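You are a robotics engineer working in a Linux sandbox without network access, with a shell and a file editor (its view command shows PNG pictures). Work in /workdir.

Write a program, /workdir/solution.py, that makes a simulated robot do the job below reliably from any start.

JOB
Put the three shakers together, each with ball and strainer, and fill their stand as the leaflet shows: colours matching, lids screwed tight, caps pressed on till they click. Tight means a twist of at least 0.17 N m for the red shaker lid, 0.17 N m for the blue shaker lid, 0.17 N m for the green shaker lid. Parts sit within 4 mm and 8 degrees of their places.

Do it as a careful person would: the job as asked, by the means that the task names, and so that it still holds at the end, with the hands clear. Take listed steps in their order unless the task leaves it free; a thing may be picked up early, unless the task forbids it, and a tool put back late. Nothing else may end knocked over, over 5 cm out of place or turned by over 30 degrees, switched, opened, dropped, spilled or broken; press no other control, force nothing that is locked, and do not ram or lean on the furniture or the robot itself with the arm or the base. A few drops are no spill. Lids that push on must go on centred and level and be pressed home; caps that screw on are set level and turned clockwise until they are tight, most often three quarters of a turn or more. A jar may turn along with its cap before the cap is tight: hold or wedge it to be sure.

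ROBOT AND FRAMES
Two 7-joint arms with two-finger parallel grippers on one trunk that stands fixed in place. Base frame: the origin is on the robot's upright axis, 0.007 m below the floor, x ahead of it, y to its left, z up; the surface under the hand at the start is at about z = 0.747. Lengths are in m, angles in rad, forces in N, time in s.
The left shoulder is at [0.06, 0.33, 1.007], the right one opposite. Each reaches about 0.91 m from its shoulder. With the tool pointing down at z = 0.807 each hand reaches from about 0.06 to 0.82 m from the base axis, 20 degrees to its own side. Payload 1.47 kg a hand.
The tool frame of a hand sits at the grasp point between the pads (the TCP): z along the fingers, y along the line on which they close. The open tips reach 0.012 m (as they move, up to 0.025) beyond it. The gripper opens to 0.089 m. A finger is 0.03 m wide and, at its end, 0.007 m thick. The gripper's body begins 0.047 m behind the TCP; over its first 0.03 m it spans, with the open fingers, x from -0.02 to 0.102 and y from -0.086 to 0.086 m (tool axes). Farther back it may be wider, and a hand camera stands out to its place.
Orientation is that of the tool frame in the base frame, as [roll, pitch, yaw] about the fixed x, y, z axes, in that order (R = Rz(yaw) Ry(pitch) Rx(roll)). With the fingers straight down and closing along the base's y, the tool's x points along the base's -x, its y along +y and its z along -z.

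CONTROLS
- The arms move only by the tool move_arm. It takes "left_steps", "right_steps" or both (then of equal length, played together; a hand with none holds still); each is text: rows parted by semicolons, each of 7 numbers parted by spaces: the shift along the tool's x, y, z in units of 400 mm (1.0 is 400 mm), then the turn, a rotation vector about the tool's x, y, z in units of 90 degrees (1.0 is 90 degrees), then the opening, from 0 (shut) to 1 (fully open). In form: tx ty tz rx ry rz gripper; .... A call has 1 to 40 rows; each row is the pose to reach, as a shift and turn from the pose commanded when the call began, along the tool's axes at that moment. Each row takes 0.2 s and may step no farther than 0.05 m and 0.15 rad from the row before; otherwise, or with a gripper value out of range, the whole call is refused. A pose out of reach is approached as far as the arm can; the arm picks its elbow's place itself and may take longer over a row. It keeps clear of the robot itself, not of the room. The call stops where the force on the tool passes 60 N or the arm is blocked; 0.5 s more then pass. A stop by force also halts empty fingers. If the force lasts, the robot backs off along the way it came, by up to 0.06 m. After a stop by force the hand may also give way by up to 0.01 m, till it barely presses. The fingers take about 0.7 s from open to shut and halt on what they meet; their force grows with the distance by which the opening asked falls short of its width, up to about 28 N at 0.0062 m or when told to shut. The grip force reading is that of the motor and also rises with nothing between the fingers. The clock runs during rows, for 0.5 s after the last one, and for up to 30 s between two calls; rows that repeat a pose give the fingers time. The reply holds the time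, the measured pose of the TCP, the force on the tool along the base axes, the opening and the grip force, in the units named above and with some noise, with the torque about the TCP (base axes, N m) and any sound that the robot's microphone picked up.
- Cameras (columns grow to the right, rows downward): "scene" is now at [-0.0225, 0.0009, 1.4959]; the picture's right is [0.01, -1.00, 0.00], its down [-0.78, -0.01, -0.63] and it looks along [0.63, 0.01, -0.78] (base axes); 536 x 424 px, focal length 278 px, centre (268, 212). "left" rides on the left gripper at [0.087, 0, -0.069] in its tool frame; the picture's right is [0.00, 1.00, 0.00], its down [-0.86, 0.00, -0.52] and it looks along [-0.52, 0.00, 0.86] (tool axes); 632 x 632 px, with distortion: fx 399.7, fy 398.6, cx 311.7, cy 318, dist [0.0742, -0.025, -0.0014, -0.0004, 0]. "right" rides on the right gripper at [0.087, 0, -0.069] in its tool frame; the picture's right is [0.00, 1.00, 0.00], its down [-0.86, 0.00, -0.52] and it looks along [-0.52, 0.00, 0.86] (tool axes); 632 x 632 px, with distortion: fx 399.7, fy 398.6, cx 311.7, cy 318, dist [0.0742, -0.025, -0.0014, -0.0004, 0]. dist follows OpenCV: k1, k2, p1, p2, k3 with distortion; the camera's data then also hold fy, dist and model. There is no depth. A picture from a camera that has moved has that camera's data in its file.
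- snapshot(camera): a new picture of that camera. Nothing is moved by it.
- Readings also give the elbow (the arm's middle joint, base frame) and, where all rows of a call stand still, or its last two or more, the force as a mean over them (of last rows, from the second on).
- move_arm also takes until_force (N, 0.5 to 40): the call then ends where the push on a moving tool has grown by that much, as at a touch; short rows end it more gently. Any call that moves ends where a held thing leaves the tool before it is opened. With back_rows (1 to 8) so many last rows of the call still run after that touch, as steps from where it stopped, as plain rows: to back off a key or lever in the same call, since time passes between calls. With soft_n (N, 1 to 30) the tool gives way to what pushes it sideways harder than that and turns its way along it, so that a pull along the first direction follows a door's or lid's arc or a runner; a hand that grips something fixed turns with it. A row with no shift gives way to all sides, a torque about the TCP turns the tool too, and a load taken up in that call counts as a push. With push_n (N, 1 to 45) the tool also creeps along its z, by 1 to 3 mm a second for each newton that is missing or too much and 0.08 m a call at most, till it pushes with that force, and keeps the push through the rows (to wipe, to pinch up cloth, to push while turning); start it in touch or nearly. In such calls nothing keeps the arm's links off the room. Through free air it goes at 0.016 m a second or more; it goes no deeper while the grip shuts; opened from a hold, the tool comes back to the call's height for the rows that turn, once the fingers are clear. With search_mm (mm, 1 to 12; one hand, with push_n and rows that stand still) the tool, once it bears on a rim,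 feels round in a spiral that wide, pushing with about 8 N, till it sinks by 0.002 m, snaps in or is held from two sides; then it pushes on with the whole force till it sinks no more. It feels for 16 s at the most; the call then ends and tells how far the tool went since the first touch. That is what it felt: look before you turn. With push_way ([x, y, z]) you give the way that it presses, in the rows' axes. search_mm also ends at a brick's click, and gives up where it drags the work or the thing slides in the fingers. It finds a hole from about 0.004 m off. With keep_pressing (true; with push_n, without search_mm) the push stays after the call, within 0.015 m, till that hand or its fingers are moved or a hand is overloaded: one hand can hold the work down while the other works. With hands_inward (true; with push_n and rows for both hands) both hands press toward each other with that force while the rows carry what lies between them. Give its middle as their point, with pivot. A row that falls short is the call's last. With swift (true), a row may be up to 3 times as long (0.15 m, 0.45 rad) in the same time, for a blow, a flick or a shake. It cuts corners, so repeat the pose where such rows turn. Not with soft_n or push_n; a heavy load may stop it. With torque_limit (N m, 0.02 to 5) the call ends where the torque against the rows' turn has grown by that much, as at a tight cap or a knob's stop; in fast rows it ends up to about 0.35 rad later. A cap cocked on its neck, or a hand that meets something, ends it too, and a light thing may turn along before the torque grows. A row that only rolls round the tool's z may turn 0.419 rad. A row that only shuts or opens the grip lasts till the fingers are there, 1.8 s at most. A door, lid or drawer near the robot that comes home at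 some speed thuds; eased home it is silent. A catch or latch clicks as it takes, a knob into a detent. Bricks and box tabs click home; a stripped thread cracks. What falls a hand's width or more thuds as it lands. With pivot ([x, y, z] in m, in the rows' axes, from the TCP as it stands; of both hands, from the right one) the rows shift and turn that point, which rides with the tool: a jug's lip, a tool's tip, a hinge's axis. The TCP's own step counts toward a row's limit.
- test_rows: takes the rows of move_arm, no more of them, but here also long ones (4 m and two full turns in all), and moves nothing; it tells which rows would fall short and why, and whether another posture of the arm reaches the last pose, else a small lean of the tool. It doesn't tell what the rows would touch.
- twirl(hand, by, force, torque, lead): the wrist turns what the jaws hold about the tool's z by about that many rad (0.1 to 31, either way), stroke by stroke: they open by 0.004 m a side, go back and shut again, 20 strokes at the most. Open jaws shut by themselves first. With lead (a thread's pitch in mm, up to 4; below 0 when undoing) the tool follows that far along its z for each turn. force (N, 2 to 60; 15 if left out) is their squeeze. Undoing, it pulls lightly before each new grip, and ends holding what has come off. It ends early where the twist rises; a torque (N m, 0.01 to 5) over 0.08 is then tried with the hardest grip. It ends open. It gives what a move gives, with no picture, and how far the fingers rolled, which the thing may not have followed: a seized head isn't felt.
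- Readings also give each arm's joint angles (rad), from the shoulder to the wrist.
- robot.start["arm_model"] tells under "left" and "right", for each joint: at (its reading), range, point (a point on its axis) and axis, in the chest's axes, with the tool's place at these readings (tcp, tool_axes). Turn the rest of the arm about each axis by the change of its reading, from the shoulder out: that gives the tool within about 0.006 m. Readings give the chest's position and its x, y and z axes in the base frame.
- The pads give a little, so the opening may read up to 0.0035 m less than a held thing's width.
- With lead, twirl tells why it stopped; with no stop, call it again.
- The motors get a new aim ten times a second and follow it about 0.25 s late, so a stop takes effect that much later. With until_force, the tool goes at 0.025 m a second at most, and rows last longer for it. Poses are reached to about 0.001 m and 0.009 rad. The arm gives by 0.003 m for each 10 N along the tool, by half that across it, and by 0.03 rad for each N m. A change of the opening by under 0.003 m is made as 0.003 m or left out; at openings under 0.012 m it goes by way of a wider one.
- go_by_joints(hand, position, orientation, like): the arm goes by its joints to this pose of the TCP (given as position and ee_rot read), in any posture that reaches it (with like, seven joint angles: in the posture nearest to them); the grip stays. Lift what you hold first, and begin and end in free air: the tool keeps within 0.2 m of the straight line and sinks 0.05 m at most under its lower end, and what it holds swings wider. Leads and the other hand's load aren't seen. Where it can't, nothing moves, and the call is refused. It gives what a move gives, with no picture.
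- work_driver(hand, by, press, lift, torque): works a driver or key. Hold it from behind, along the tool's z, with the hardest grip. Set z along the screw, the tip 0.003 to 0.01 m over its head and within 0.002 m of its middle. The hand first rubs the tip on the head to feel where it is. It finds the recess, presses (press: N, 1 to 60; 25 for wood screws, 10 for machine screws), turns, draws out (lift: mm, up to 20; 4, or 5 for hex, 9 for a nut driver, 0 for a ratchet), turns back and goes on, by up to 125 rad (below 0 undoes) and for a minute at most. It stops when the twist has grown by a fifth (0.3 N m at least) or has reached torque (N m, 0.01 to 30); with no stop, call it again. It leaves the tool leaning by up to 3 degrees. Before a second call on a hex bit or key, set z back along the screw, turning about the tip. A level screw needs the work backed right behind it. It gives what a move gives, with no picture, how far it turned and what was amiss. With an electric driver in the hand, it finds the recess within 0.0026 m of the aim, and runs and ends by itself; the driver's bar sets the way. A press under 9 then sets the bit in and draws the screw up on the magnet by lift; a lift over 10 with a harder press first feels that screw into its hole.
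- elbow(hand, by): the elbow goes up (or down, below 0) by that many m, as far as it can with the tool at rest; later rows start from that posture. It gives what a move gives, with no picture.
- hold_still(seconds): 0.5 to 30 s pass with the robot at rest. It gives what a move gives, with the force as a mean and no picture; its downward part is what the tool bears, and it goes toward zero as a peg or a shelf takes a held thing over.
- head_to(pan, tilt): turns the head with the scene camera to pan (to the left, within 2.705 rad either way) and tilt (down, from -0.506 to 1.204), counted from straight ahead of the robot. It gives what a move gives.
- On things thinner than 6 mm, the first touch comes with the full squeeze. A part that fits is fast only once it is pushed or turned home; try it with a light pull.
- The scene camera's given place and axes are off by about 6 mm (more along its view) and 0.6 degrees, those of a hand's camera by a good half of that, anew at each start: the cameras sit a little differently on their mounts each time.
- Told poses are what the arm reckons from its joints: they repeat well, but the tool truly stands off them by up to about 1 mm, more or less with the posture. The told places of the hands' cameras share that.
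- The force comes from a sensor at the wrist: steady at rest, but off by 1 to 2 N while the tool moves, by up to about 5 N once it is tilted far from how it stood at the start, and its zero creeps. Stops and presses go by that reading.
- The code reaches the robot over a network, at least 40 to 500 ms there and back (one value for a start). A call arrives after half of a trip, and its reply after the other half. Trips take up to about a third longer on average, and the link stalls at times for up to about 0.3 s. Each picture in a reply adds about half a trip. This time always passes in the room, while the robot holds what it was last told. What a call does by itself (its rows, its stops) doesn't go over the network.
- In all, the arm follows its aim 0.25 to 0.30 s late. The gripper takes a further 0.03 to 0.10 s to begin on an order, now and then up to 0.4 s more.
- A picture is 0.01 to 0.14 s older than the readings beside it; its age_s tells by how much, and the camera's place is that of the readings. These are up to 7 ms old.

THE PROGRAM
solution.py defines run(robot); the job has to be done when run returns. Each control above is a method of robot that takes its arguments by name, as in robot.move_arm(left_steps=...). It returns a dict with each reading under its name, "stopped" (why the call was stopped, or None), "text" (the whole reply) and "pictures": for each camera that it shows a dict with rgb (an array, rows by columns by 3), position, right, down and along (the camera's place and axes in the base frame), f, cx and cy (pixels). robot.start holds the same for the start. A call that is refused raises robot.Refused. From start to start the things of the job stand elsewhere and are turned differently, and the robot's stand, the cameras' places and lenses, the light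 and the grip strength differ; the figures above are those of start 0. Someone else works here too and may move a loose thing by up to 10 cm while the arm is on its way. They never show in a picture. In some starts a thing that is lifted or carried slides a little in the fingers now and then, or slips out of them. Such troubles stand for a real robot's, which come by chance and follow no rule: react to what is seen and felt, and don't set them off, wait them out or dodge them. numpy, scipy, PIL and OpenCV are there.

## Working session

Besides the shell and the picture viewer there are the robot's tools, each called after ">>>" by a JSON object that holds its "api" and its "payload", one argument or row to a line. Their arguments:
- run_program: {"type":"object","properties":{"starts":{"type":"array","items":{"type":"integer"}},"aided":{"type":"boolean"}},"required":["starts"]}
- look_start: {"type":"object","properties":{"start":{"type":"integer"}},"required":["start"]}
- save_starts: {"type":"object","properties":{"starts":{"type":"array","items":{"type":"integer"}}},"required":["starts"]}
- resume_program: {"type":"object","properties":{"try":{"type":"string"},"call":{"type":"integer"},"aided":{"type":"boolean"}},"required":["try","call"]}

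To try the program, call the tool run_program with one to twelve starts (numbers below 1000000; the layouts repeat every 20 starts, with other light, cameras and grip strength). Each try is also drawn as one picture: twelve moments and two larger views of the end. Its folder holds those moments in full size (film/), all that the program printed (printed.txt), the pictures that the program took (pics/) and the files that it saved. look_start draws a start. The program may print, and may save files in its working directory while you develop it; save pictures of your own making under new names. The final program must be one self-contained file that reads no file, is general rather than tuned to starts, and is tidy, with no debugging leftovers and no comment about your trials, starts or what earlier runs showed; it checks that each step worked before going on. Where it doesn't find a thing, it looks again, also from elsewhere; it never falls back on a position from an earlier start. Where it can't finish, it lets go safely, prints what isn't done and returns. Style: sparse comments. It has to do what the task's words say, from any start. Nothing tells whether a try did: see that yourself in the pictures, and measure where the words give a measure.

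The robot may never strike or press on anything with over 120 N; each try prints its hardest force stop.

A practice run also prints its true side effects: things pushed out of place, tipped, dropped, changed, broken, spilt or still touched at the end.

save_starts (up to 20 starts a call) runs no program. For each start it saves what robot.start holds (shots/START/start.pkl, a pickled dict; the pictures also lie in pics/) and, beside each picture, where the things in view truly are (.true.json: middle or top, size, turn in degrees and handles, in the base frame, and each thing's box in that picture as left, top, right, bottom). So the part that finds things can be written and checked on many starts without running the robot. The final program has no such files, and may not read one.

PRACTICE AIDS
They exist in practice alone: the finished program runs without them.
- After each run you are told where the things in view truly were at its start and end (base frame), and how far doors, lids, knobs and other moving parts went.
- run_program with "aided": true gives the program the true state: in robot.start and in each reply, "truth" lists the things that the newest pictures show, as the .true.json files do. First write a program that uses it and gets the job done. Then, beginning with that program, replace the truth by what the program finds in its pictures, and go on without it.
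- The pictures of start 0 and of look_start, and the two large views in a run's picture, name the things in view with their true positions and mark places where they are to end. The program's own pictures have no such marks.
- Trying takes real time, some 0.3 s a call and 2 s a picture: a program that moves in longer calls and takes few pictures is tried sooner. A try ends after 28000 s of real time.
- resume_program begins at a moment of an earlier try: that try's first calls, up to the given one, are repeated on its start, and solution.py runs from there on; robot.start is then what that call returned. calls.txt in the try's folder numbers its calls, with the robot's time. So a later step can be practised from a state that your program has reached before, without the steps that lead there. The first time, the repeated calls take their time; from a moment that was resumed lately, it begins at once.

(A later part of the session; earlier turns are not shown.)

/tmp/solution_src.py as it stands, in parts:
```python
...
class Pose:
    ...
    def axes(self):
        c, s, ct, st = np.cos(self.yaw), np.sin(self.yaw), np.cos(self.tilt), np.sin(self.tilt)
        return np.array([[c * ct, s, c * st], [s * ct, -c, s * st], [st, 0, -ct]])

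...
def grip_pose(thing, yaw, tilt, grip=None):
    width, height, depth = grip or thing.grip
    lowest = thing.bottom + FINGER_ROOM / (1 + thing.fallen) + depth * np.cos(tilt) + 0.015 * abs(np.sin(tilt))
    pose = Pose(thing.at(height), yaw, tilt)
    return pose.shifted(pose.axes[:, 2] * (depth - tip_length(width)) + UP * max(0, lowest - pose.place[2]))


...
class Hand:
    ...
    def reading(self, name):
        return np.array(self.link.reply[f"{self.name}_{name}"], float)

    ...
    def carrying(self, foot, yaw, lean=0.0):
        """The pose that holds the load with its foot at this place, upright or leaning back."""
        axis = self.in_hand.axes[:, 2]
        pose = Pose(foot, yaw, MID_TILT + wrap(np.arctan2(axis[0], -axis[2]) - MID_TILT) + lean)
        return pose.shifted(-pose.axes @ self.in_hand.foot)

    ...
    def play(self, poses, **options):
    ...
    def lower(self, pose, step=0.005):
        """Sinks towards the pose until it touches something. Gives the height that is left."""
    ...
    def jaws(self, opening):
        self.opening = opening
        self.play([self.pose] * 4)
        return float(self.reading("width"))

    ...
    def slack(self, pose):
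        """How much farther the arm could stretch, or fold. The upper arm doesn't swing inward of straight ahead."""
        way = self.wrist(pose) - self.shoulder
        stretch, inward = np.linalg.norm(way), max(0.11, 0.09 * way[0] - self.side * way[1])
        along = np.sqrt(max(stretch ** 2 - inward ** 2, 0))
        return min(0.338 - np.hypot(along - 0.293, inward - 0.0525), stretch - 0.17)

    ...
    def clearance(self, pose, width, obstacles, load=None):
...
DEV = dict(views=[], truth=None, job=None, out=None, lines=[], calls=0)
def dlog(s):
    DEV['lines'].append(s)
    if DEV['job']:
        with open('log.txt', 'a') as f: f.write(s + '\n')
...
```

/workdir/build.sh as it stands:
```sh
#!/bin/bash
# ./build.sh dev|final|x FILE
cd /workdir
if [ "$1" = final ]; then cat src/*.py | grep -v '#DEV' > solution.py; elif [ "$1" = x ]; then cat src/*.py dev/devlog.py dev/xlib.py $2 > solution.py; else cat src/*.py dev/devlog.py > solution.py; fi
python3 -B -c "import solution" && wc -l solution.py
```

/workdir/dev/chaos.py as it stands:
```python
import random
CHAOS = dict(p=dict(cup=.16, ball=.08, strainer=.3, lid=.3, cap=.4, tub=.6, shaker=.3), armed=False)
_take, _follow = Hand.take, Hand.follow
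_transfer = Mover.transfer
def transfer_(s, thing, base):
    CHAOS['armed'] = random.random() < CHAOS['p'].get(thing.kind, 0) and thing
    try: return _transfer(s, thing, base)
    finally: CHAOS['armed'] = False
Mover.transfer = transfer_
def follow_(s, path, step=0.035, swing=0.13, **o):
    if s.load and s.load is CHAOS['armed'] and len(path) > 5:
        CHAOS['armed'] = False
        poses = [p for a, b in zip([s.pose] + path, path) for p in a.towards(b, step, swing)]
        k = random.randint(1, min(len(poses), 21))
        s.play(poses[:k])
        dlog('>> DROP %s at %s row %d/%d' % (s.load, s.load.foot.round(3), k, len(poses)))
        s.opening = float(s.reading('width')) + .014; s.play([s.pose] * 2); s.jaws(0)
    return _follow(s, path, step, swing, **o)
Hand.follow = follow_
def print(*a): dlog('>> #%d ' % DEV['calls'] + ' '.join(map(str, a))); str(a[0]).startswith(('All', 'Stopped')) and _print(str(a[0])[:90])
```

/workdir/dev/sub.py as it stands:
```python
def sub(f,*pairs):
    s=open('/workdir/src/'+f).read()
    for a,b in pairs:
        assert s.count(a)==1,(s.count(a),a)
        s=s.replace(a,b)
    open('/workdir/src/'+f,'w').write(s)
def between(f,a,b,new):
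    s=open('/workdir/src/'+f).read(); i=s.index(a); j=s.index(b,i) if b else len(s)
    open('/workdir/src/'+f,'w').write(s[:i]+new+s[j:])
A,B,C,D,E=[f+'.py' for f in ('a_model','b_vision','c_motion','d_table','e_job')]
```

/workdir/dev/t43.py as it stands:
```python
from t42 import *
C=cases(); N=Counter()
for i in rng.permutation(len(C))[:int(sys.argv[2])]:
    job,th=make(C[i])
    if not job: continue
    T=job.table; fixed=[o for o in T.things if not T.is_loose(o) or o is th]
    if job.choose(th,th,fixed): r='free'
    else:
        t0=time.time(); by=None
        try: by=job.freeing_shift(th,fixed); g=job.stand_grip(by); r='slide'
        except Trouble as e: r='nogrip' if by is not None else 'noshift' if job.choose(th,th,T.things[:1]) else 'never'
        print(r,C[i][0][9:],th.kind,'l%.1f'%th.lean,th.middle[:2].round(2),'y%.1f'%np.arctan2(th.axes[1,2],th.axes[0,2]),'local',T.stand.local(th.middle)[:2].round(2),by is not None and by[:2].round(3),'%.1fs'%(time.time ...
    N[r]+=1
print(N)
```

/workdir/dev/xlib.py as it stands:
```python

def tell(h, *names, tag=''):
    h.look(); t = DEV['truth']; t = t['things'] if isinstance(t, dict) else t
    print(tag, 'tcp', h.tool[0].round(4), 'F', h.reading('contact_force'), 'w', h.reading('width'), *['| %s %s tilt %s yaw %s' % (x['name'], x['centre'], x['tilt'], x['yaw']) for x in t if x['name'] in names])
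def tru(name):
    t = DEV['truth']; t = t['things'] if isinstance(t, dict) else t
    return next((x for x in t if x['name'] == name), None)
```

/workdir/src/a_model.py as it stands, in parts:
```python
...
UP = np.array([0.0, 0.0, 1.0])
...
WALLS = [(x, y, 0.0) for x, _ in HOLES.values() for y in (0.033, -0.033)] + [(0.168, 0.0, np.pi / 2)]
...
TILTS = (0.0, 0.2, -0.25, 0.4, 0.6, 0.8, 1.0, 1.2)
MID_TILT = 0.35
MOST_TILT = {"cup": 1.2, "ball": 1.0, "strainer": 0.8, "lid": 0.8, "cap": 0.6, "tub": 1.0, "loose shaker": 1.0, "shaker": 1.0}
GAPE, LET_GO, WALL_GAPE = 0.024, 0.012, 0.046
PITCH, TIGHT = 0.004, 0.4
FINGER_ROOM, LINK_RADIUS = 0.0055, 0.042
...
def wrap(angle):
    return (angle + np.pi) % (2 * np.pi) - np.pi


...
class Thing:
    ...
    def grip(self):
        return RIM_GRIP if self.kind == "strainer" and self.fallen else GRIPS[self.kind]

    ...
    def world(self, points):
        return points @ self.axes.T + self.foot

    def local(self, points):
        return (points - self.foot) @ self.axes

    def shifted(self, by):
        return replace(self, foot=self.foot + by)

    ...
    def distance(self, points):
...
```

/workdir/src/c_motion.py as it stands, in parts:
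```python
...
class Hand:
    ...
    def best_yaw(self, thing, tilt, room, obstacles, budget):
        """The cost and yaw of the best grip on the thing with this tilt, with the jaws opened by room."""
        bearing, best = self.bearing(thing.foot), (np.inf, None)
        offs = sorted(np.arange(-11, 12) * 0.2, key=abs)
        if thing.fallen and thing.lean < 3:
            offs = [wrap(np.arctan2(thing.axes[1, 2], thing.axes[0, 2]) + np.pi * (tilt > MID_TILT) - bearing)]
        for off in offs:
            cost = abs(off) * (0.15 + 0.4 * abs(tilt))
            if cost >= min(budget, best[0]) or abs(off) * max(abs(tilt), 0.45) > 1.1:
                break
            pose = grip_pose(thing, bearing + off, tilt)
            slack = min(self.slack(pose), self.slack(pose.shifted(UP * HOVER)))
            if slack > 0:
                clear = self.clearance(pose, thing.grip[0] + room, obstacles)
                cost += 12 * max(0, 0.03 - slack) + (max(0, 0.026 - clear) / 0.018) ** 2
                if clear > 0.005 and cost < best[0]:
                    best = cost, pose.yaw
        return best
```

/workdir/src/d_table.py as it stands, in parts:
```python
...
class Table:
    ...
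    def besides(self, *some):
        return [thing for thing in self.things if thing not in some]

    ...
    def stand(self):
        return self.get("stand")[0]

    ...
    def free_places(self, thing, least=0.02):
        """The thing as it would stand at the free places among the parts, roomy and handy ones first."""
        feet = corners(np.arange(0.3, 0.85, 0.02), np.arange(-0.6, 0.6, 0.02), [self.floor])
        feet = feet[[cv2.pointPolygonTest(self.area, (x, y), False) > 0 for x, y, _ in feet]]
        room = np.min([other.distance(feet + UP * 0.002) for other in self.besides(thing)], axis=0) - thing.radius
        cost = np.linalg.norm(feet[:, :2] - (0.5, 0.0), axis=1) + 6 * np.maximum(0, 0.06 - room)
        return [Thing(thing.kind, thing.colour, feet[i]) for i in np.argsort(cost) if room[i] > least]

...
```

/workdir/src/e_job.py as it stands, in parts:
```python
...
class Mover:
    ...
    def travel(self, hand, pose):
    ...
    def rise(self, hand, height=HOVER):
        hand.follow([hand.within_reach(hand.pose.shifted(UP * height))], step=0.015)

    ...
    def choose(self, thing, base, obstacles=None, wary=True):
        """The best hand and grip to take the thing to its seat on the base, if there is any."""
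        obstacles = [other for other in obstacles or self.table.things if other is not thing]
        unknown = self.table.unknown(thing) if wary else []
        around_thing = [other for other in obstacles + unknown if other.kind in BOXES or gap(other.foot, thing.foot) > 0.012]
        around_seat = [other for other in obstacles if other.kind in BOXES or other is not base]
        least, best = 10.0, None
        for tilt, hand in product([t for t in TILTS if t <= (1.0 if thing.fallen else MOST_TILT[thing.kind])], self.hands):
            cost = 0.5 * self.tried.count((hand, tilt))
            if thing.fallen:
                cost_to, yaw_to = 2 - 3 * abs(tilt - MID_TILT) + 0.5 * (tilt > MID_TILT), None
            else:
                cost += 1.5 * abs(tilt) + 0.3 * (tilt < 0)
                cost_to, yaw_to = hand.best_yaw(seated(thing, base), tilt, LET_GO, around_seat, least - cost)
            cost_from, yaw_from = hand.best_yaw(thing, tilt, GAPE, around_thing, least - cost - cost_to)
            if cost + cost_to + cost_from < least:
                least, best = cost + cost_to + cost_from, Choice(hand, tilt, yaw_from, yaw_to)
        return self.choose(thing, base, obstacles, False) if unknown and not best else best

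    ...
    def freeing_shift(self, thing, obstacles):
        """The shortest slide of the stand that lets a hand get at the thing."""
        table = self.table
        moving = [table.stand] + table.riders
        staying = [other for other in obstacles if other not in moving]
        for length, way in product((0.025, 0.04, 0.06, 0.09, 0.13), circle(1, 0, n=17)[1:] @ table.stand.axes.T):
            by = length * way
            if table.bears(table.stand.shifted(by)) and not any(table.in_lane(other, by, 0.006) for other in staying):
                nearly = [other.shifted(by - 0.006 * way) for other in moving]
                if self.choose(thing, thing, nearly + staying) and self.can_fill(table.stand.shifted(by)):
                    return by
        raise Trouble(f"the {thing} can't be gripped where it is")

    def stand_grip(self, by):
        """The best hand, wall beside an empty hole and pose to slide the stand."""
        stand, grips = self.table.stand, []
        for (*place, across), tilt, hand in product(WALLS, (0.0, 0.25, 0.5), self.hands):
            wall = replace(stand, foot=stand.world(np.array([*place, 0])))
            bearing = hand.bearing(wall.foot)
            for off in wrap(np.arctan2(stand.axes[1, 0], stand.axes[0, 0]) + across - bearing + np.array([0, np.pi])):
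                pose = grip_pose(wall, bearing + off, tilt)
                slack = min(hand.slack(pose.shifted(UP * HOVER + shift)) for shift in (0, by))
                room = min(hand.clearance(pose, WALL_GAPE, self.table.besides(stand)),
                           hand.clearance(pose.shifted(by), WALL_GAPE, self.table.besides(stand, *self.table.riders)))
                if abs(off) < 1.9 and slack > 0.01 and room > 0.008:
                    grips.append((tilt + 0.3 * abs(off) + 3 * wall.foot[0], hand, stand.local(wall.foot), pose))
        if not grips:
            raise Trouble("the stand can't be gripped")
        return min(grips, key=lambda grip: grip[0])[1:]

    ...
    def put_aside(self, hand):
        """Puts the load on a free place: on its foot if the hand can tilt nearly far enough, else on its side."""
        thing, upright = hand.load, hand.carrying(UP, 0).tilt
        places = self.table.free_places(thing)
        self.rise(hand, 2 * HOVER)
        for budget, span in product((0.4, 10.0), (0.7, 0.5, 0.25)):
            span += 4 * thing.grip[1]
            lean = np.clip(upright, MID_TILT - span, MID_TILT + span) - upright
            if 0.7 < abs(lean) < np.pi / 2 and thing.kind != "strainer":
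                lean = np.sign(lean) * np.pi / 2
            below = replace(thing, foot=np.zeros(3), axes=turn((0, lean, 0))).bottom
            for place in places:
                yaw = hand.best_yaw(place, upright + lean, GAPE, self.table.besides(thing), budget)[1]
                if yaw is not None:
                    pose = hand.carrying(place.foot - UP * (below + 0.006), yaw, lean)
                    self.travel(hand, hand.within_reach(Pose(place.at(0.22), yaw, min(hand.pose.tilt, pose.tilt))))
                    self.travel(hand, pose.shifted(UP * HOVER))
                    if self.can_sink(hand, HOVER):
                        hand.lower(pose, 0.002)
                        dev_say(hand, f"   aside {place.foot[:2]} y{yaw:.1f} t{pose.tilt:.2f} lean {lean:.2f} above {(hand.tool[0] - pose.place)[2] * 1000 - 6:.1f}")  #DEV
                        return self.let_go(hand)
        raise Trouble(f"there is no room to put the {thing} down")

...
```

```bash
cd /workdir/dev && cat > e51.py <<'EOF'
from sub import *
sub(E,('(0.025, 0.04, 0.06, 0.09, 0.13)','(0.025, 0.04, 0.06, 0.09, 0.13, 0.18)'),
('''product(WALLS, (0.0, 0.25, 0.5), self.hands):
            wall = replace(stand, foot=stand.world(np.array([*place, 0])))''','''product(WALLS, TILTS[:6], self.hands):
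            wall = replace(stand, foot=stand.world(np.array([*place, 0.012 * abs(tilt)])))'''),
('grips.append((tilt + 0.3','grips.append((abs(tilt) + 0.3'),
('''        least, best = 10.0, None
''','''        least, best = 10.0 + AWKWARD * thing.fallen, None
'''),
('''            if 0.7 < abs(lean) < np.pi / 2 and thing.kind != "strainer":''','''            if (0.7 if thing.height < 0.05 else 0.15) < abs(lean) < np.pi / 2 and thing.kind != "strainer":'''),
('''                if yaw is not None:
                    pose = hand.carrying(place.foot - UP * (below + 0.006), yaw, lean)
''','''                if yaw is None:
                    continue
                pose = hand.carrying(place.foot - UP * (below + 0.006), yaw, lean)
                if hand.slack(pose) > 0 and hand.clearance(pose, thing.grip[0] + LET_GO, others, hand.in_hand) > 0.005:
'''),
('GAPE, self.table.besides(thing), budget)','GAPE, others, budget)'),
('''        places = self.table.free_places(thing)
        self.rise''','''        places, others = self.table.free_places(thing), self.table.besides(thing)
        self.rise'''))
between(C,'        offs = sorted(np.arange(-11','            pose = grip_pose(thing, bearing + off','''        offs = [(off, 0.0) for off in sorted(np.arange(-11, 12) * 0.2, key=abs)]
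        if thing.fallen and thing.lean < 3:
            righting = np.arctan2(thing.axes[1, 2], thing.axes[0, 2]) + np.pi * (tilt > MID_TILT) - bearing
            offs = [(wrap(righting), 0.0), (wrap(righting + np.pi), AWKWARD)]
        for off, cost in offs:
            cost += abs(off) * (0.15 + 0.4 * abs(tilt))
            if cost >= min(budget, best[0]) or abs(off) * max(abs(tilt), 0.45) > 1.1:
                continue
''')
sub(A,('MID_TILT = 0.35\n','''MID_TILT = 0.35
# The cost of a grip that can carry a fallen part but not right it.
AWKWARD = 6.0
'''))
EOF
python3 e51.py && cd .. && ./build.sh dev && cd dev && (OMP_NUM_THREADS=1 timeout 550 python3 t43.py 1 200 > /tmp/a.txt 2>&1 &  OMP_NUM_THREADS=1 timeout 550 python3 t43.py 2 200 > /tmp/b.txt 2>&1; wait); cat /tmp/a.txt /tmp/b.txt | grep -v ^slide | sort | cut -c1-150; cat dryall.sh; cat dry.py
```

```text
1810 solution.py
Counter({'free': 182, 'slide': 13, 'never': 2, 'noshift': 2, 'nogrip': 1})
Counter({'free': 183, 'slide': 14, 'never': 2, 'nogrip': 1})
never 102 cup l1.3 [0.84 0.14] y0.2 local [-0.05  0.13] False 0.5s
never 112 cup l1.8 [0.94 0.26] y1.9 local [-0.23  0.13] False 0.5s
never 117 cup l1.6 [0.91 0.2 ] y0.8 local [-0.12  0.19] False 0.5s
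never 125 cup l1.6 [0.83 0.04] y-0.1 local [-0.1   0.14] False 0.5s
nogrip 100 cup l1.8 [0.61 0.05] y-1.5 local [ 0.01 -0.08] [-0.01  0.13] 0.9s
nogrip 112 cup l1.8 [0.7  0.03] y1.5 local [ 0.03 -0.08] [-0.021 -0.179] 1.3s
noshift 100 cap l1.6 [0.63 0.04] y1.5 local [ 0.02 -0.06] False 0.6s
noshift 100 shaker l1.6 [0.58 0.05] y-1.1 local [ 0.02 -0.11] False 0.5s
#!/bin/bash
cd /workdir/dev; export OMP_NUM_THREADS=1
(python3 dry.py $(seq $1 2 $2) 2>&1 | grep -v '^ ' & python3 dry.py $(seq $(($1+1)) 2 $2) 2>&1 | grep -v '^ '; wait) | sed 's/tilts.*[a-z][a-z][01]\.[0-9]//' | sort -n | cut -c1-150
"""Dry run of the planner on the true layouts, with a perfect robot and no vision."""
from vt import *
import pickle
def layout(s):
    T={}
    for f in glob.glob(f'/workdir/shots/{s}/pics/*.true.json'):
        for t in json.load(open(f))['things']: T[(t['name'],tuple(t['centre']))]=t
    th=[x for x in map(from_truth,T.values()) if x]; th.sort(key=lambda t:t.kind!='stand')
    st=pickle.load(open(f'/workdir/shots/{s}/start.pkl','rb'))
    import os; f=f'/workdir/shots/{s}/leaf.pkl'
    if not os.path.exists(f):
        g=dict(globals()); import inspect; exec(inspect.getsource(spot_leaflet).replace('0.45','0.1'),g)
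        pickle.dump(vars(g['spot_leaflet'](View(st['pictures']['scene'],Camera()),th[0].foot[2])),open(f,'wb'))
    return st,[Thing(**pickle.load(open(f,'rb')))]+th
class R: pass
def play(self,poses,**o):
    self.pose=poses[-1]; self.link.reply=self.reply=dict(self.link.reply); n=self.name
    self.reply[n+'_position']=self.pose.place; self.reply[n+'_ee_rot']=Rotation.from_matrix(self.pose.axes).as_euler('xyz')
    if self.opening: self.reply[n+'_width']=self.opening; self.was=self.opening
    else: self.reply[n+'_width']=self.was-GAPE
    self.heard='snap'; assert min(map(self.slack,poses))>-0.016,min(map(self.slack,poses)); return True
Hand.lower=lambda s,p,*a:s.play([p.shifted(UP*.001)]) and 0; Hand.play=play; Hand.look=lambda s:None; Hand.screw=lambda *a:True
def confirm(self,views,t,spread=None,others=None):
    if others is not None: t.foot=np.array([*t.foot[:2],self.floor+.142])
    return True
def check_seat(self,hand,t,base): t.foot=seated(t,base).foot; t.axes=np.eye(3)
Table.confirm=confirm; Job.can_sink=lambda *a:True; Hand.raise_elbow=Job.check_load=Hand.unwind=lambda *a:None; Job.check_seat=check_seat
import warnings; warnings.simplefilter('ignore')
def dry(s,jit=0):
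    r=R(); r.start,th=layout(s%20); j=Job(r); T=j.table; T.things=th; T.floor=th[1].foot[2]; rng=np.random.default_rng(s)
    T.area=cv2.convexHull(np.vstack([t.foot for t in th[1:]]+[th[1].skin()])[:,:2].astype('f4'))
    for k,c,n in [(k,c,1) for k in('cup','lid','cap') for c in COLOURS]+[('tub','white',1),('strainer','white',3),('ball','wire',3)]:
        while len(T.get(k,c))<n: p=T.free_places(Thing(k,c,None),0.035); T.things.append(p[rng.integers(min(len(p),30))])
    if s>=20:
        for t in ([T.stand] if s>=40 else [])+[T.things[i] for i in rng.integers(2,len(T.things),3)]:
            for _ in range(200):
                a=rng.uniform(0,6.3); g=replace(t,foot=t.foot+rng.uniform(.02,.1)*np.array([np.cos(a),np.sin(a),0]))
                if min(o.distance(g.skin()).min() for o in T.besides(t))>.015 and cv2.pointPolygonTest(T.area,tuple(g.foot[:2]),True)>-.02: t.foot=g.foot; break
    DEV['lines'].clear(); t0=time.time(); j.wake(); res='ok'
    try:
        for _ in range(80):
            if not (todo:=j.left_to_do()): break
            name,a=next(iter(todo.items()))
            with suppress(Moved): a()
        else: res='LOOP '+name
    except (Trouble,AssertionError) as e: res='FAIL %s: %r'%(name,e)
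    if res!="ok": save(topview(T.things,T.area,title=str(s)),f"/tmp/dry{s}.png")
    L=[l for l in DEV['lines'] if '->' in l]
    print(s,res,'%.0fs'%(time.time()-t0),len(L),'moves; tilts',' '.join(l.split('[')[0].split()[-1][:3]+l.split(' t')[-1][:4].strip() for l in L if abs(float(l.split(' t')[-1].split()[0]))>.5),*[l[:30] for l in DEV['lines'] if l.startswith('pull')],*[l.split()[1][0]+l.split()[3] for l in DEV['lines'] if l.startswith('holding')])
if __name__=='__main__':
    for s in map(int,sys.argv[1:]): dry(s)
    if len(sys.argv)==2: print('\n'.join(l for l in DEV['lines'] if not l.startswith(' ')))
```

```bash
cd /workdir && timeout 560 dev/dryall.sh 0 39 | awk '$2!="ok" || /pull/ {print} $2=="ok"{n++} END{print n" ok"}'; cd dev; python3 - <<'E'
s=open('chaos.py').read()
s=s.replace("cup=.16, ball=.08, strainer=.3, lid=.3, cap=.4, tub=.6, shaker=.3","cup=.22, ball=.2, strainer=.05, lid=0, cap=.3, tub=.6, shaker=.2")
s=s.replace("and thing\n","and (base.kind != thing.kind or thing.contents) and thing\n")
s=s.replace("        poses = [p","""        T = DEV['job'].table; th = s.load
        if th.kind == 'ball' or (th.kind == 'cap' and random.random() < .6):
            side = np.sign(T.stand.local(s.shoulder)[1]); a = -side * T.stand.axes[:, 1]
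            foot = T.stand.world(np.array([random.uniform(-.13, .05), side * (.05 + th.radius), .001 + .01 * (th.kind == 'cap')]))
            end = s.carrying(foot, np.arctan2(a[1], a[0]), 1.0 - s.pose.tilt)
            if th.kind == 'ball': end = grip_pose(Thing('ball', 'wire', foot), end.yaw, 1.0)
            if s.slack(end) < .01 or s.clearance(end, .05, T.besides(th, T.stand)) < .006: return _follow(s, path, step, swing, **o)
            DEV['job'].travel(s, end.shifted(UP * .045 - a * .01)); s.lower(end, .002)
            dlog('>> PUT %s at %s' % (th, th.foot.round(3)))
            s.jaws(float(s.reading('width')) + .008); DEV['job'].rise(s); s.jaws(0)
        poses = [p""")
s=s.replace("        s.play(poses[:k])","""        near = [i + 1 for i, p in enumerate(poses[:21]) if .03 < T.stand.distance(p.place * (1, 1, 0) + UP * (T.floor + .01)) < .11]
        k = random.choice(near) if near else k
        s.play(poses[:k])""")
open('chaos2.py','w').write(s)
E
cd ..; ./build.sh x dev/chaos2.py
```

```text
15 ok 6s 27 moves; tilts  pull [-0.15563323 -0.03712545  r1.57 r1.57 r1.57
18 ok 6s 26 moves;  pull [-0.13985162  0.00644397  r1.35 r1.35 r1.57
35 ok 6s 26 moves; tilts  pull [-0.15563323 -0.03712545  r1.57 r1.57 r1.57
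38 ok 7s 30 moves;  pull [-0.13985162  0.00644397  r1.8 r1.35 r1.57
40 ok
1849 solution.py
```

>>> {"api": "run_program", "payload": {
  "starts": [6,7,9,10,11,15],
  "aided": true
}}

```text
start 6: the program ran to its end; ended at 3695 s after 1622 calls; force stops 0; side effects: none; picture: runs/048_start6/film.png
truly, at the start (base frame, m): shaker stand middle [0.708, 0.04, 0.747], turned -88.0 degrees; red shaker cup middle [0.554, 0.255, 0.808], turned 16.0 degrees; whisk ball middle [0.618, 0.437, 0.748], turned -3.0 degrees; strainer middle [0.39, 0.286, 0.741], turned 55.0 degrees; blue shaker cup middle [0.55, 0.176, 0.808], turned -86.0 degrees; whisk ball middle [0.517, 0.371, 0.748], turned -106.0 degrees; strainer middle [0.777, 0.266, 0.741], turned 91.0 degrees; green shaker cup middle [0.646, 0.345, 0.808], turned 78.0 degrees; whisk ball middle [0.856, 0.204, 0.748], turned -70.0 degrees; strainer middle [0.527, 0.062, 0.741], turned -13.0 degrees; whey tub middle [0.562, -0.141, 0.773], turned 90.0 degrees; red shaker lid middle [0.684, -0.372, 0.752], turned -174.0 degrees; red spout cap middle [0.598, 0.041, 0.74], turned 71.0 degrees; blue shaker lid middle [0.479, -0.104, 0.752], turned -178.0 degrees; blue spout cap middle [0.593, -0.318, 0.74], turned -33.0 degrees; green shaker lid middle [0.505, -0.318, 0.752], turned 59.0 degrees
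truly, at the end (base frame, m): shaker stand middle [0.736, -0.019, 0.747], turned -84.0 degrees; red shaker cup middle [0.721, 0.115, 0.816], turned 26.0 degrees; strainer middle [0.721, 0.115, 0.891], turned 18.0 degrees; blue shaker cup middle [0.731, 0.026, 0.816], turned -133.0 degrees; green shaker cup middle [0.741, -0.064, 0.816], turned 44.0 degrees; whey tub middle [0.6, 0.28, 0.773], turned 127.0 degrees; red shaker lid middle [0.721, 0.115, 0.902], turned -3.0 degrees; red spout cap middle [0.655, 0.093, 0.74], turned 125.0 degrees; blue shaker lid middle [0.731, 0.026, 0.902], turned 33.0 degrees; blue spout cap middle [0.593, -0.318, 0.74], turned -33.0 degrees; green shaker lid middle [0.741, -0.064, 0.902], turned -64.0 degrees; green spout cap middle [0.475, -0.011, 0.74], turned -70.0 degrees; address label middle [0.514, 0.639, 0.806], turned -87.0 degrees; label feeder middle [0.54, 0.64, 0.768], turned -87.0 degrees
Stopped because the step 'red shaker's cap' keeps failing. Not done: red shaker's cap, red

start 7: the program ran to its end; ended at 2538 s after 1117 calls; force stops 0; side effects: none; picture: runs/048_start7/film.png
truly, at the start (base frame, m): shaker stand middle [0.734, 0.118, 0.758], turned -87.0 degrees; red shaker cup middle [0.637, 0.041, 0.82], turned -172.0 degrees; whisk ball middle [0.572, 0.361, 0.759], turned 85.0 degrees; strainer middle [0.628, 0.149, 0.753], turned 110.0 degrees; blue shaker cup middle [0.655, 0.349, 0.82], turned -176.0 degrees; whisk ball middle [0.5, 0.242, 0.759], turned 100.0 degrees; strainer middle [0.529, 0.108, 0.753], turned -7.0 degrees; green shaker cup middle [0.647, 0.46, 0.82], turned 152.0 degrees; whisk ball middle [0.496, 0.346, 0.759], turned 90.0 degrees; strainer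 middle [0.484, -0.027, 0.753], turned -73.0 degrees; whey tub middle [0.616, -0.038, 0.784], turned 15.0 degrees; red shaker lid middle [0.645, -0.252, 0.763], turned -153.0 degrees; red spout cap middle [0.477, 0.043, 0.751], turned -80.0 degrees; blue shaker lid middle [0.588, -0.131, 0.763], turned 15.0 degrees; blue spout cap middle [0.444, -0.208, 0.751], turned 94.0 degrees; green shaker lid middle [0.73, -0.138, 0.763], turned -109.0 degrees
truly, at the end (base frame, m): shaker stand middle [0.753, 0.082, 0.758], turned -86.0 degrees; red shaker cup middle [0.745, 0.217, 0.828], turned 175.0 degrees; blue shaker cup middle [0.75, 0.126, 0.828], turned 154.0 degrees; green shaker cup middle [0.756, 0.037, 0.828], turned 98.0 degrees; whey tub middle [0.762, -0.053, 0.792], turned 20.0 degrees; red shaker lid middle [0.745, 0.217, 0.913], turned 42.0 degrees; red spout cap middle [0.745, 0.217, 0.929], turned -55.0 degrees; blue shaker lid middle [0.75, 0.126, 0.913], turned -63.0 degrees; blue spout cap middle [0.75, 0.126, 0.929], turned 143.0 degrees; green shaker lid middle [0.756, 0.037, 0.913], turned -2.0 degrees; green spout cap middle [0.756, 0.037, 0.929], turned -127.0 degrees; address label middle [0.533, 0.716, 0.817], turned -86.0 degrees
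All three shakers and the tub are in the stand.

start 9: the program ran to its end; ended at 1516 s after 665 calls; force stops 0; side effects: none; picture: runs/048_start9/film.png
truly, at the start (base frame, m): shaker stand middle [0.673, -0.048, 0.761], turned -74.0 degrees; red shaker cup middle [0.622, 0.34, 0.822], turned -148.0 degrees; strainer middle [0.476, 0.153, 0.755], turned 27.0 degrees; blue shaker cup middle [0.642, 0.213, 0.822], turned 170.0 degrees; whisk ball middle [0.469, 0.317, 0.762], turned 132.0 degrees; strainer middle [0.824, 0.105, 0.755], turned -97.0 degrees; green shaker cup middle [0.803, 0.198, 0.822], turned -37.0 degrees; whisk ball middle [0.828, 0.315, 0.762], turned 168.0 degrees; strainer middle [0.48, -0.112, 0.755], turned -143.0 degrees; whey tub middle [0.529, 0.057, 0.787], turned -16.0 degrees; red shaker lid middle [0.683, -0.289, 0.766], turned 31.0 degrees; red spout cap middle [0.545, -0.265, 0.754], turned -5.0 degrees; blue shaker lid middle [0.536, -0.339, 0.766], turned 17.0 degrees; blue spout cap middle [0.66, -0.366, 0.754], turned -6.0 degrees; green shaker lid middle [0.468, -0.209, 0.766], turned -41.0 degrees; green spout cap middle [0.464, -0.378, 0.754], turned 75.0 degrees
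truly, at the end (base frame, m): shaker stand middle [0.673, -0.048, 0.761], turned -74.0 degrees; red shaker cup middle [0.622, 0.34, 0.822], turned -148.0 degrees; whisk ball middle [0.702, 0.358, 0.762], turned 170.0 degrees; strainer middle [0.476, 0.153, 0.755], turned 27.0 degrees; blue shaker cup middle [0.642, 0.213, 0.822], turned 170.0 degrees; whisk ball middle [0.469, 0.317, 0.762], turned 132.0 degrees; strainer middle [0.824, 0.105, 0.755], turned -97.0 degrees; green shaker cup middle [0.739, -0.017, 0.77], turned 16.0 degrees; whisk ball middle [0.828, 0.315, 0.762], turned 168.0 degrees; strainer middle [0.48, -0.112, 0.755], turned -143.0 degrees; whey tub middle [0.529, 0.057, 0.787], turned -16.0 degrees; red shaker lid middle [0.683, -0.289, 0.766], turned 31.0 degrees; red spout cap middle [0.545, -0.265, 0.754], turned -5.0 degrees; blue shaker lid middle [0.536, -0.339, 0.766], turned 17.0 degrees; blue spout cap middle [0.66, -0.366, 0.754], turned -6.0 degrees; green shaker lid middle [0.468, -0.209, 0.766], turned -41.0 degrees
Stopped because the step 'green cup upright' keeps failing. Not done: green cup upright, g

start 10: the program ran to its end; ended at 3165 s after 1361 calls; force stops 0; side effects: none; picture: runs/048_start10/film.png
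truly, at the start (base frame, m): shaker stand middle [0.724, 0.069, 0.751], turned -86.0 degrees; red shaker cup middle [0.6, 0.273, 0.813], turned -174.0 degrees; whisk ball middle [0.606, 0.394, 0.752], turned 3.0 degrees; strainer middle [0.463, -0.024, 0.746], turned 12.0 degrees; blue shaker cup middle [0.498, 0.397, 0.813], turned -135.0 degrees; whisk ball middle [0.477, 0.253, 0.752], turned 34.0 degrees; strainer middle [0.577, 0.2, 0.746], turned -74.0 degrees; green shaker cup middle [0.688, 0.337, 0.813], turned 47.0 degrees; whisk ball middle [0.542, 0.032, 0.752], turned -125.0 degrees; strainer middle [0.596, -0.04, 0.746], turned -25.0 degrees; whey tub middle [0.472, -0.298, 0.777], turned 48.0 degrees; red shaker lid middle [0.566, -0.198, 0.756], turned 85.0 degrees; red spout cap middle [0.599, 0.119, 0.744], turned -10.0 degrees; blue shaker lid middle [0.629, -0.312, 0.756], turned -85.0 degrees; blue spout cap middle [0.725, -0.314, 0.744], turned 124.0 degrees; green shaker lid middle [0.708, -0.195, 0.756], turned 14.0 degrees
truly, at the end (base frame, m): shaker stand middle [0.731, -0.019, 0.751], turned -86.0 degrees; red shaker cup middle [0.721, 0.116, 0.821], turned 164.0 degrees; blue shaker cup middle [0.728, 0.027, 0.821], turned -47.0 degrees; green shaker cup middle [0.734, -0.064, 0.821], turned -54.0 degrees; whey tub middle [0.472, -0.298, 0.777], turned 48.0 degrees; red shaker lid middle [0.721, 0.116, 0.906], turned -96.0 degrees; red spout cap middle [0.721, 0.116, 0.922], turned 23.0 degrees; blue shaker lid middle [0.728, 0.027, 0.906], turned -101.0 degrees; blue spout cap middle [0.728, 0.027, 0.922], turned -136.0 degrees; green shaker lid middle [0.734, -0.064, 0.906], turned 147.0 degrees; green spout cap middle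 [0.686, 0.135, 0.781], turned 168.0 degrees; cable sheave middle [0.501, -0.649, 0.744], turned -92.0 degrees
Stopped because not every part could be found. Not done: green shaker's cap, green cap cli

start 11: the program ran to its end; ended at 2361 s after 992 calls; force stops 0; side effects: none; picture: runs/048_start11/film.png
truly, at the start (base frame, m): shaker stand middle [0.683, 0.132, 0.749], turned -82.0 degrees; red shaker cup middle [0.646, 0.412, 0.81], turned -174.0 degrees; whisk ball middle [0.505, 0.501, 0.75], turned 44.0 degrees; strainer middle [0.417, 0.207, 0.743], turned -50.0 degrees; blue shaker cup middle [0.438, 0.335, 0.81], turned 96.0 degrees; whisk ball middle [0.407, 0.413, 0.75], turned 128.0 degrees; strainer middle [0.51, -0.007, 0.743], turned -30.0 degrees; green shaker cup middle [0.59, 0.488, 0.81], turned 138.0 degrees; whisk ball middle [0.518, 0.16, 0.75], turned 56.0 degrees; strainer middle [0.49, 0.256, 0.743], turned 107.0 degrees; whey tub middle [0.512, 0.072, 0.775], turned 17.0 degrees; red shaker lid middle [0.73, -0.243, 0.754], turned -112.0 degrees; red spout cap middle [0.58, 0.154, 0.742], turned -44.0 degrees; blue shaker lid middle [0.515, -0.206, 0.754], turned 49.0 degrees; blue spout cap middle [0.569, -0.095, 0.742], turned -74.0 degrees; green shaker lid middle [0.66, -0.136, 0.754], turned 169.0 degrees
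truly, at the end (base frame, m): shaker stand middle [0.683, 0.132, 0.749], turned -82.0 degrees; red shaker cup middle [0.665, 0.265, 0.818], turned -102.0 degrees; blue shaker cup middle [0.678, 0.175, 0.818], turned 45.0 degrees; green shaker cup middle [0.691, 0.087, 0.818], turned 110.0 degrees; whey tub middle [0.703, -0.003, 0.783], turned 113.0 degrees; red shaker lid middle [0.665, 0.265, 0.904], turned 66.0 degrees; red spout cap middle [0.665, 0.265, 0.92], turned -9.0 degrees; blue shaker lid middle [0.678, 0.175, 0.904], turned -141.0 degrees; blue spout cap middle [0.678, 0.175, 0.92], turned 63.0 degrees; green shaker lid middle [0.691, 0.087, 0.904], turned -6.0 degrees; green spout cap middle [0.691, 0.087, 0.92], turned -31.0 degrees; address label middle [0.47, 0.729, 0.808], turned -84.0 degrees; label feeder middle [0.495, 0.732, 0.77], turned -84.0 degrees
All three shakers and the tub are in the stand.

start 15: the program ran to its end; ended at 2364 s after 1051 calls; force stops 0; side effects: none; picture: runs/048_start15/film.png
truly, at the start (base frame, m): shaker stand middle [0.742, 0.277, 0.765], turned 6.0 degrees; red shaker cup middle [0.412, 0.405, 0.826], turned -78.0 degrees; whisk ball middle [0.678, 0.479, 0.766], turned 97.0 degrees; strainer middle [0.473, -0.135, 0.759], turned 99.0 degrees; blue shaker cup middle [0.54, 0.435, 0.826], turned 27.0 degrees; whisk ball middle [0.699, 0.182, 0.766], turned -135.0 degrees; strainer middle [0.458, -0.031, 0.759], turned -12.0 degrees; green shaker cup middle [0.487, 0.311, 0.826], turned 84.0 degrees; whisk ball middle [0.439, 0.047, 0.766], turned 158.0 degrees; strainer middle [0.528, -0.244, 0.759], turned 175.0 degrees; whey tub middle [0.62, 0.144, 0.791], turned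 158.0 degrees; red shaker lid middle [0.576, -0.1, 0.77], turned -74.0 degrees; red spout cap middle [0.473, 0.21, 0.758], turned -41.0 degrees; blue shaker lid middle [0.691, 0.028, 0.77], turned -69.0 degrees; blue spout cap middle [0.517, 0.063, 0.758], turned 26.0 degrees; green shaker lid middle [0.683, -0.131, 0.77], turned 119.0 degrees
truly, at the end (base frame, m): shaker stand middle [0.587, 0.241, 0.765], turned 6.0 degrees; red shaker cup middle [0.453, 0.227, 0.834], turned -113.0 degrees; strainer middle [0.542, 0.237, 0.909], turned 121.0 degrees; blue shaker cup middle [0.542, 0.237, 0.834], turned -7.0 degrees; strainer middle [0.453, 0.227, 0.909], turned -20.0 degrees; green shaker cup middle [0.547, 0.104, 0.826], turned 167.0 degrees; whisk ball middle [0.547, 0.102, 0.77], turned -138.0 degrees; strainer middle [0.547, 0.104, 0.901], turned 24.0 degrees; whey tub middle [0.604, 0.099, 0.791], turned -102.0 degrees; red shaker lid middle [0.453, 0.227, 0.92], turned 137.0 degrees; red spout cap middle [0.522, -0.02, 0.758], turned 149.0 degrees; blue shaker lid middle [0.542, 0.237, 0.92], turned 127.0 degrees; blue spout cap middle [0.515, 0.06, 0.758], turned 22.0 degrees; green shaker lid middle [0.441, 0.06, 0.77], turned 124.0 degrees; green spout cap middle [0.413, 0.135, 0.758], turned -139.0 degrees; address label middle [0.45, 0.707, 0.824], turned -83.0 degrees
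Stopped because not every part could be found. Not done: green shaker's lid, green lid tig
```

```bash
cd /workdir; ls; cat build.sh; wc -l src/*.py; ls runs | tail -12
```

```text
build.sh
data
dev
pics
runs
shots
solution.py
src
start0
#!/bin/bash
# ./build.sh dev|final|x FILE
cd /workdir
if [ "$1" = final ]; then cat src/*.py | grep -v '#DEV' > solution.py; elif [ "$1" = x ]; then cat src/*.py dev/devlog.py dev/xlib.py $2 > solution.py; else cat src/*.py dev/devlog.py > solution.py; fi
python3 -B -c "import solution" && wc -l solution.py
  299 src/a_model.py
  409 src/b_vision.py
  289 src/c_motion.py
  174 src/d_table.py
  575 src/e_job.py
 1746 total
047_start0
047_start1
047_start2
047_start3
047_start4
047_start5
048_start10
048_start11
048_start15
048_start6
048_start7
048_start9
```

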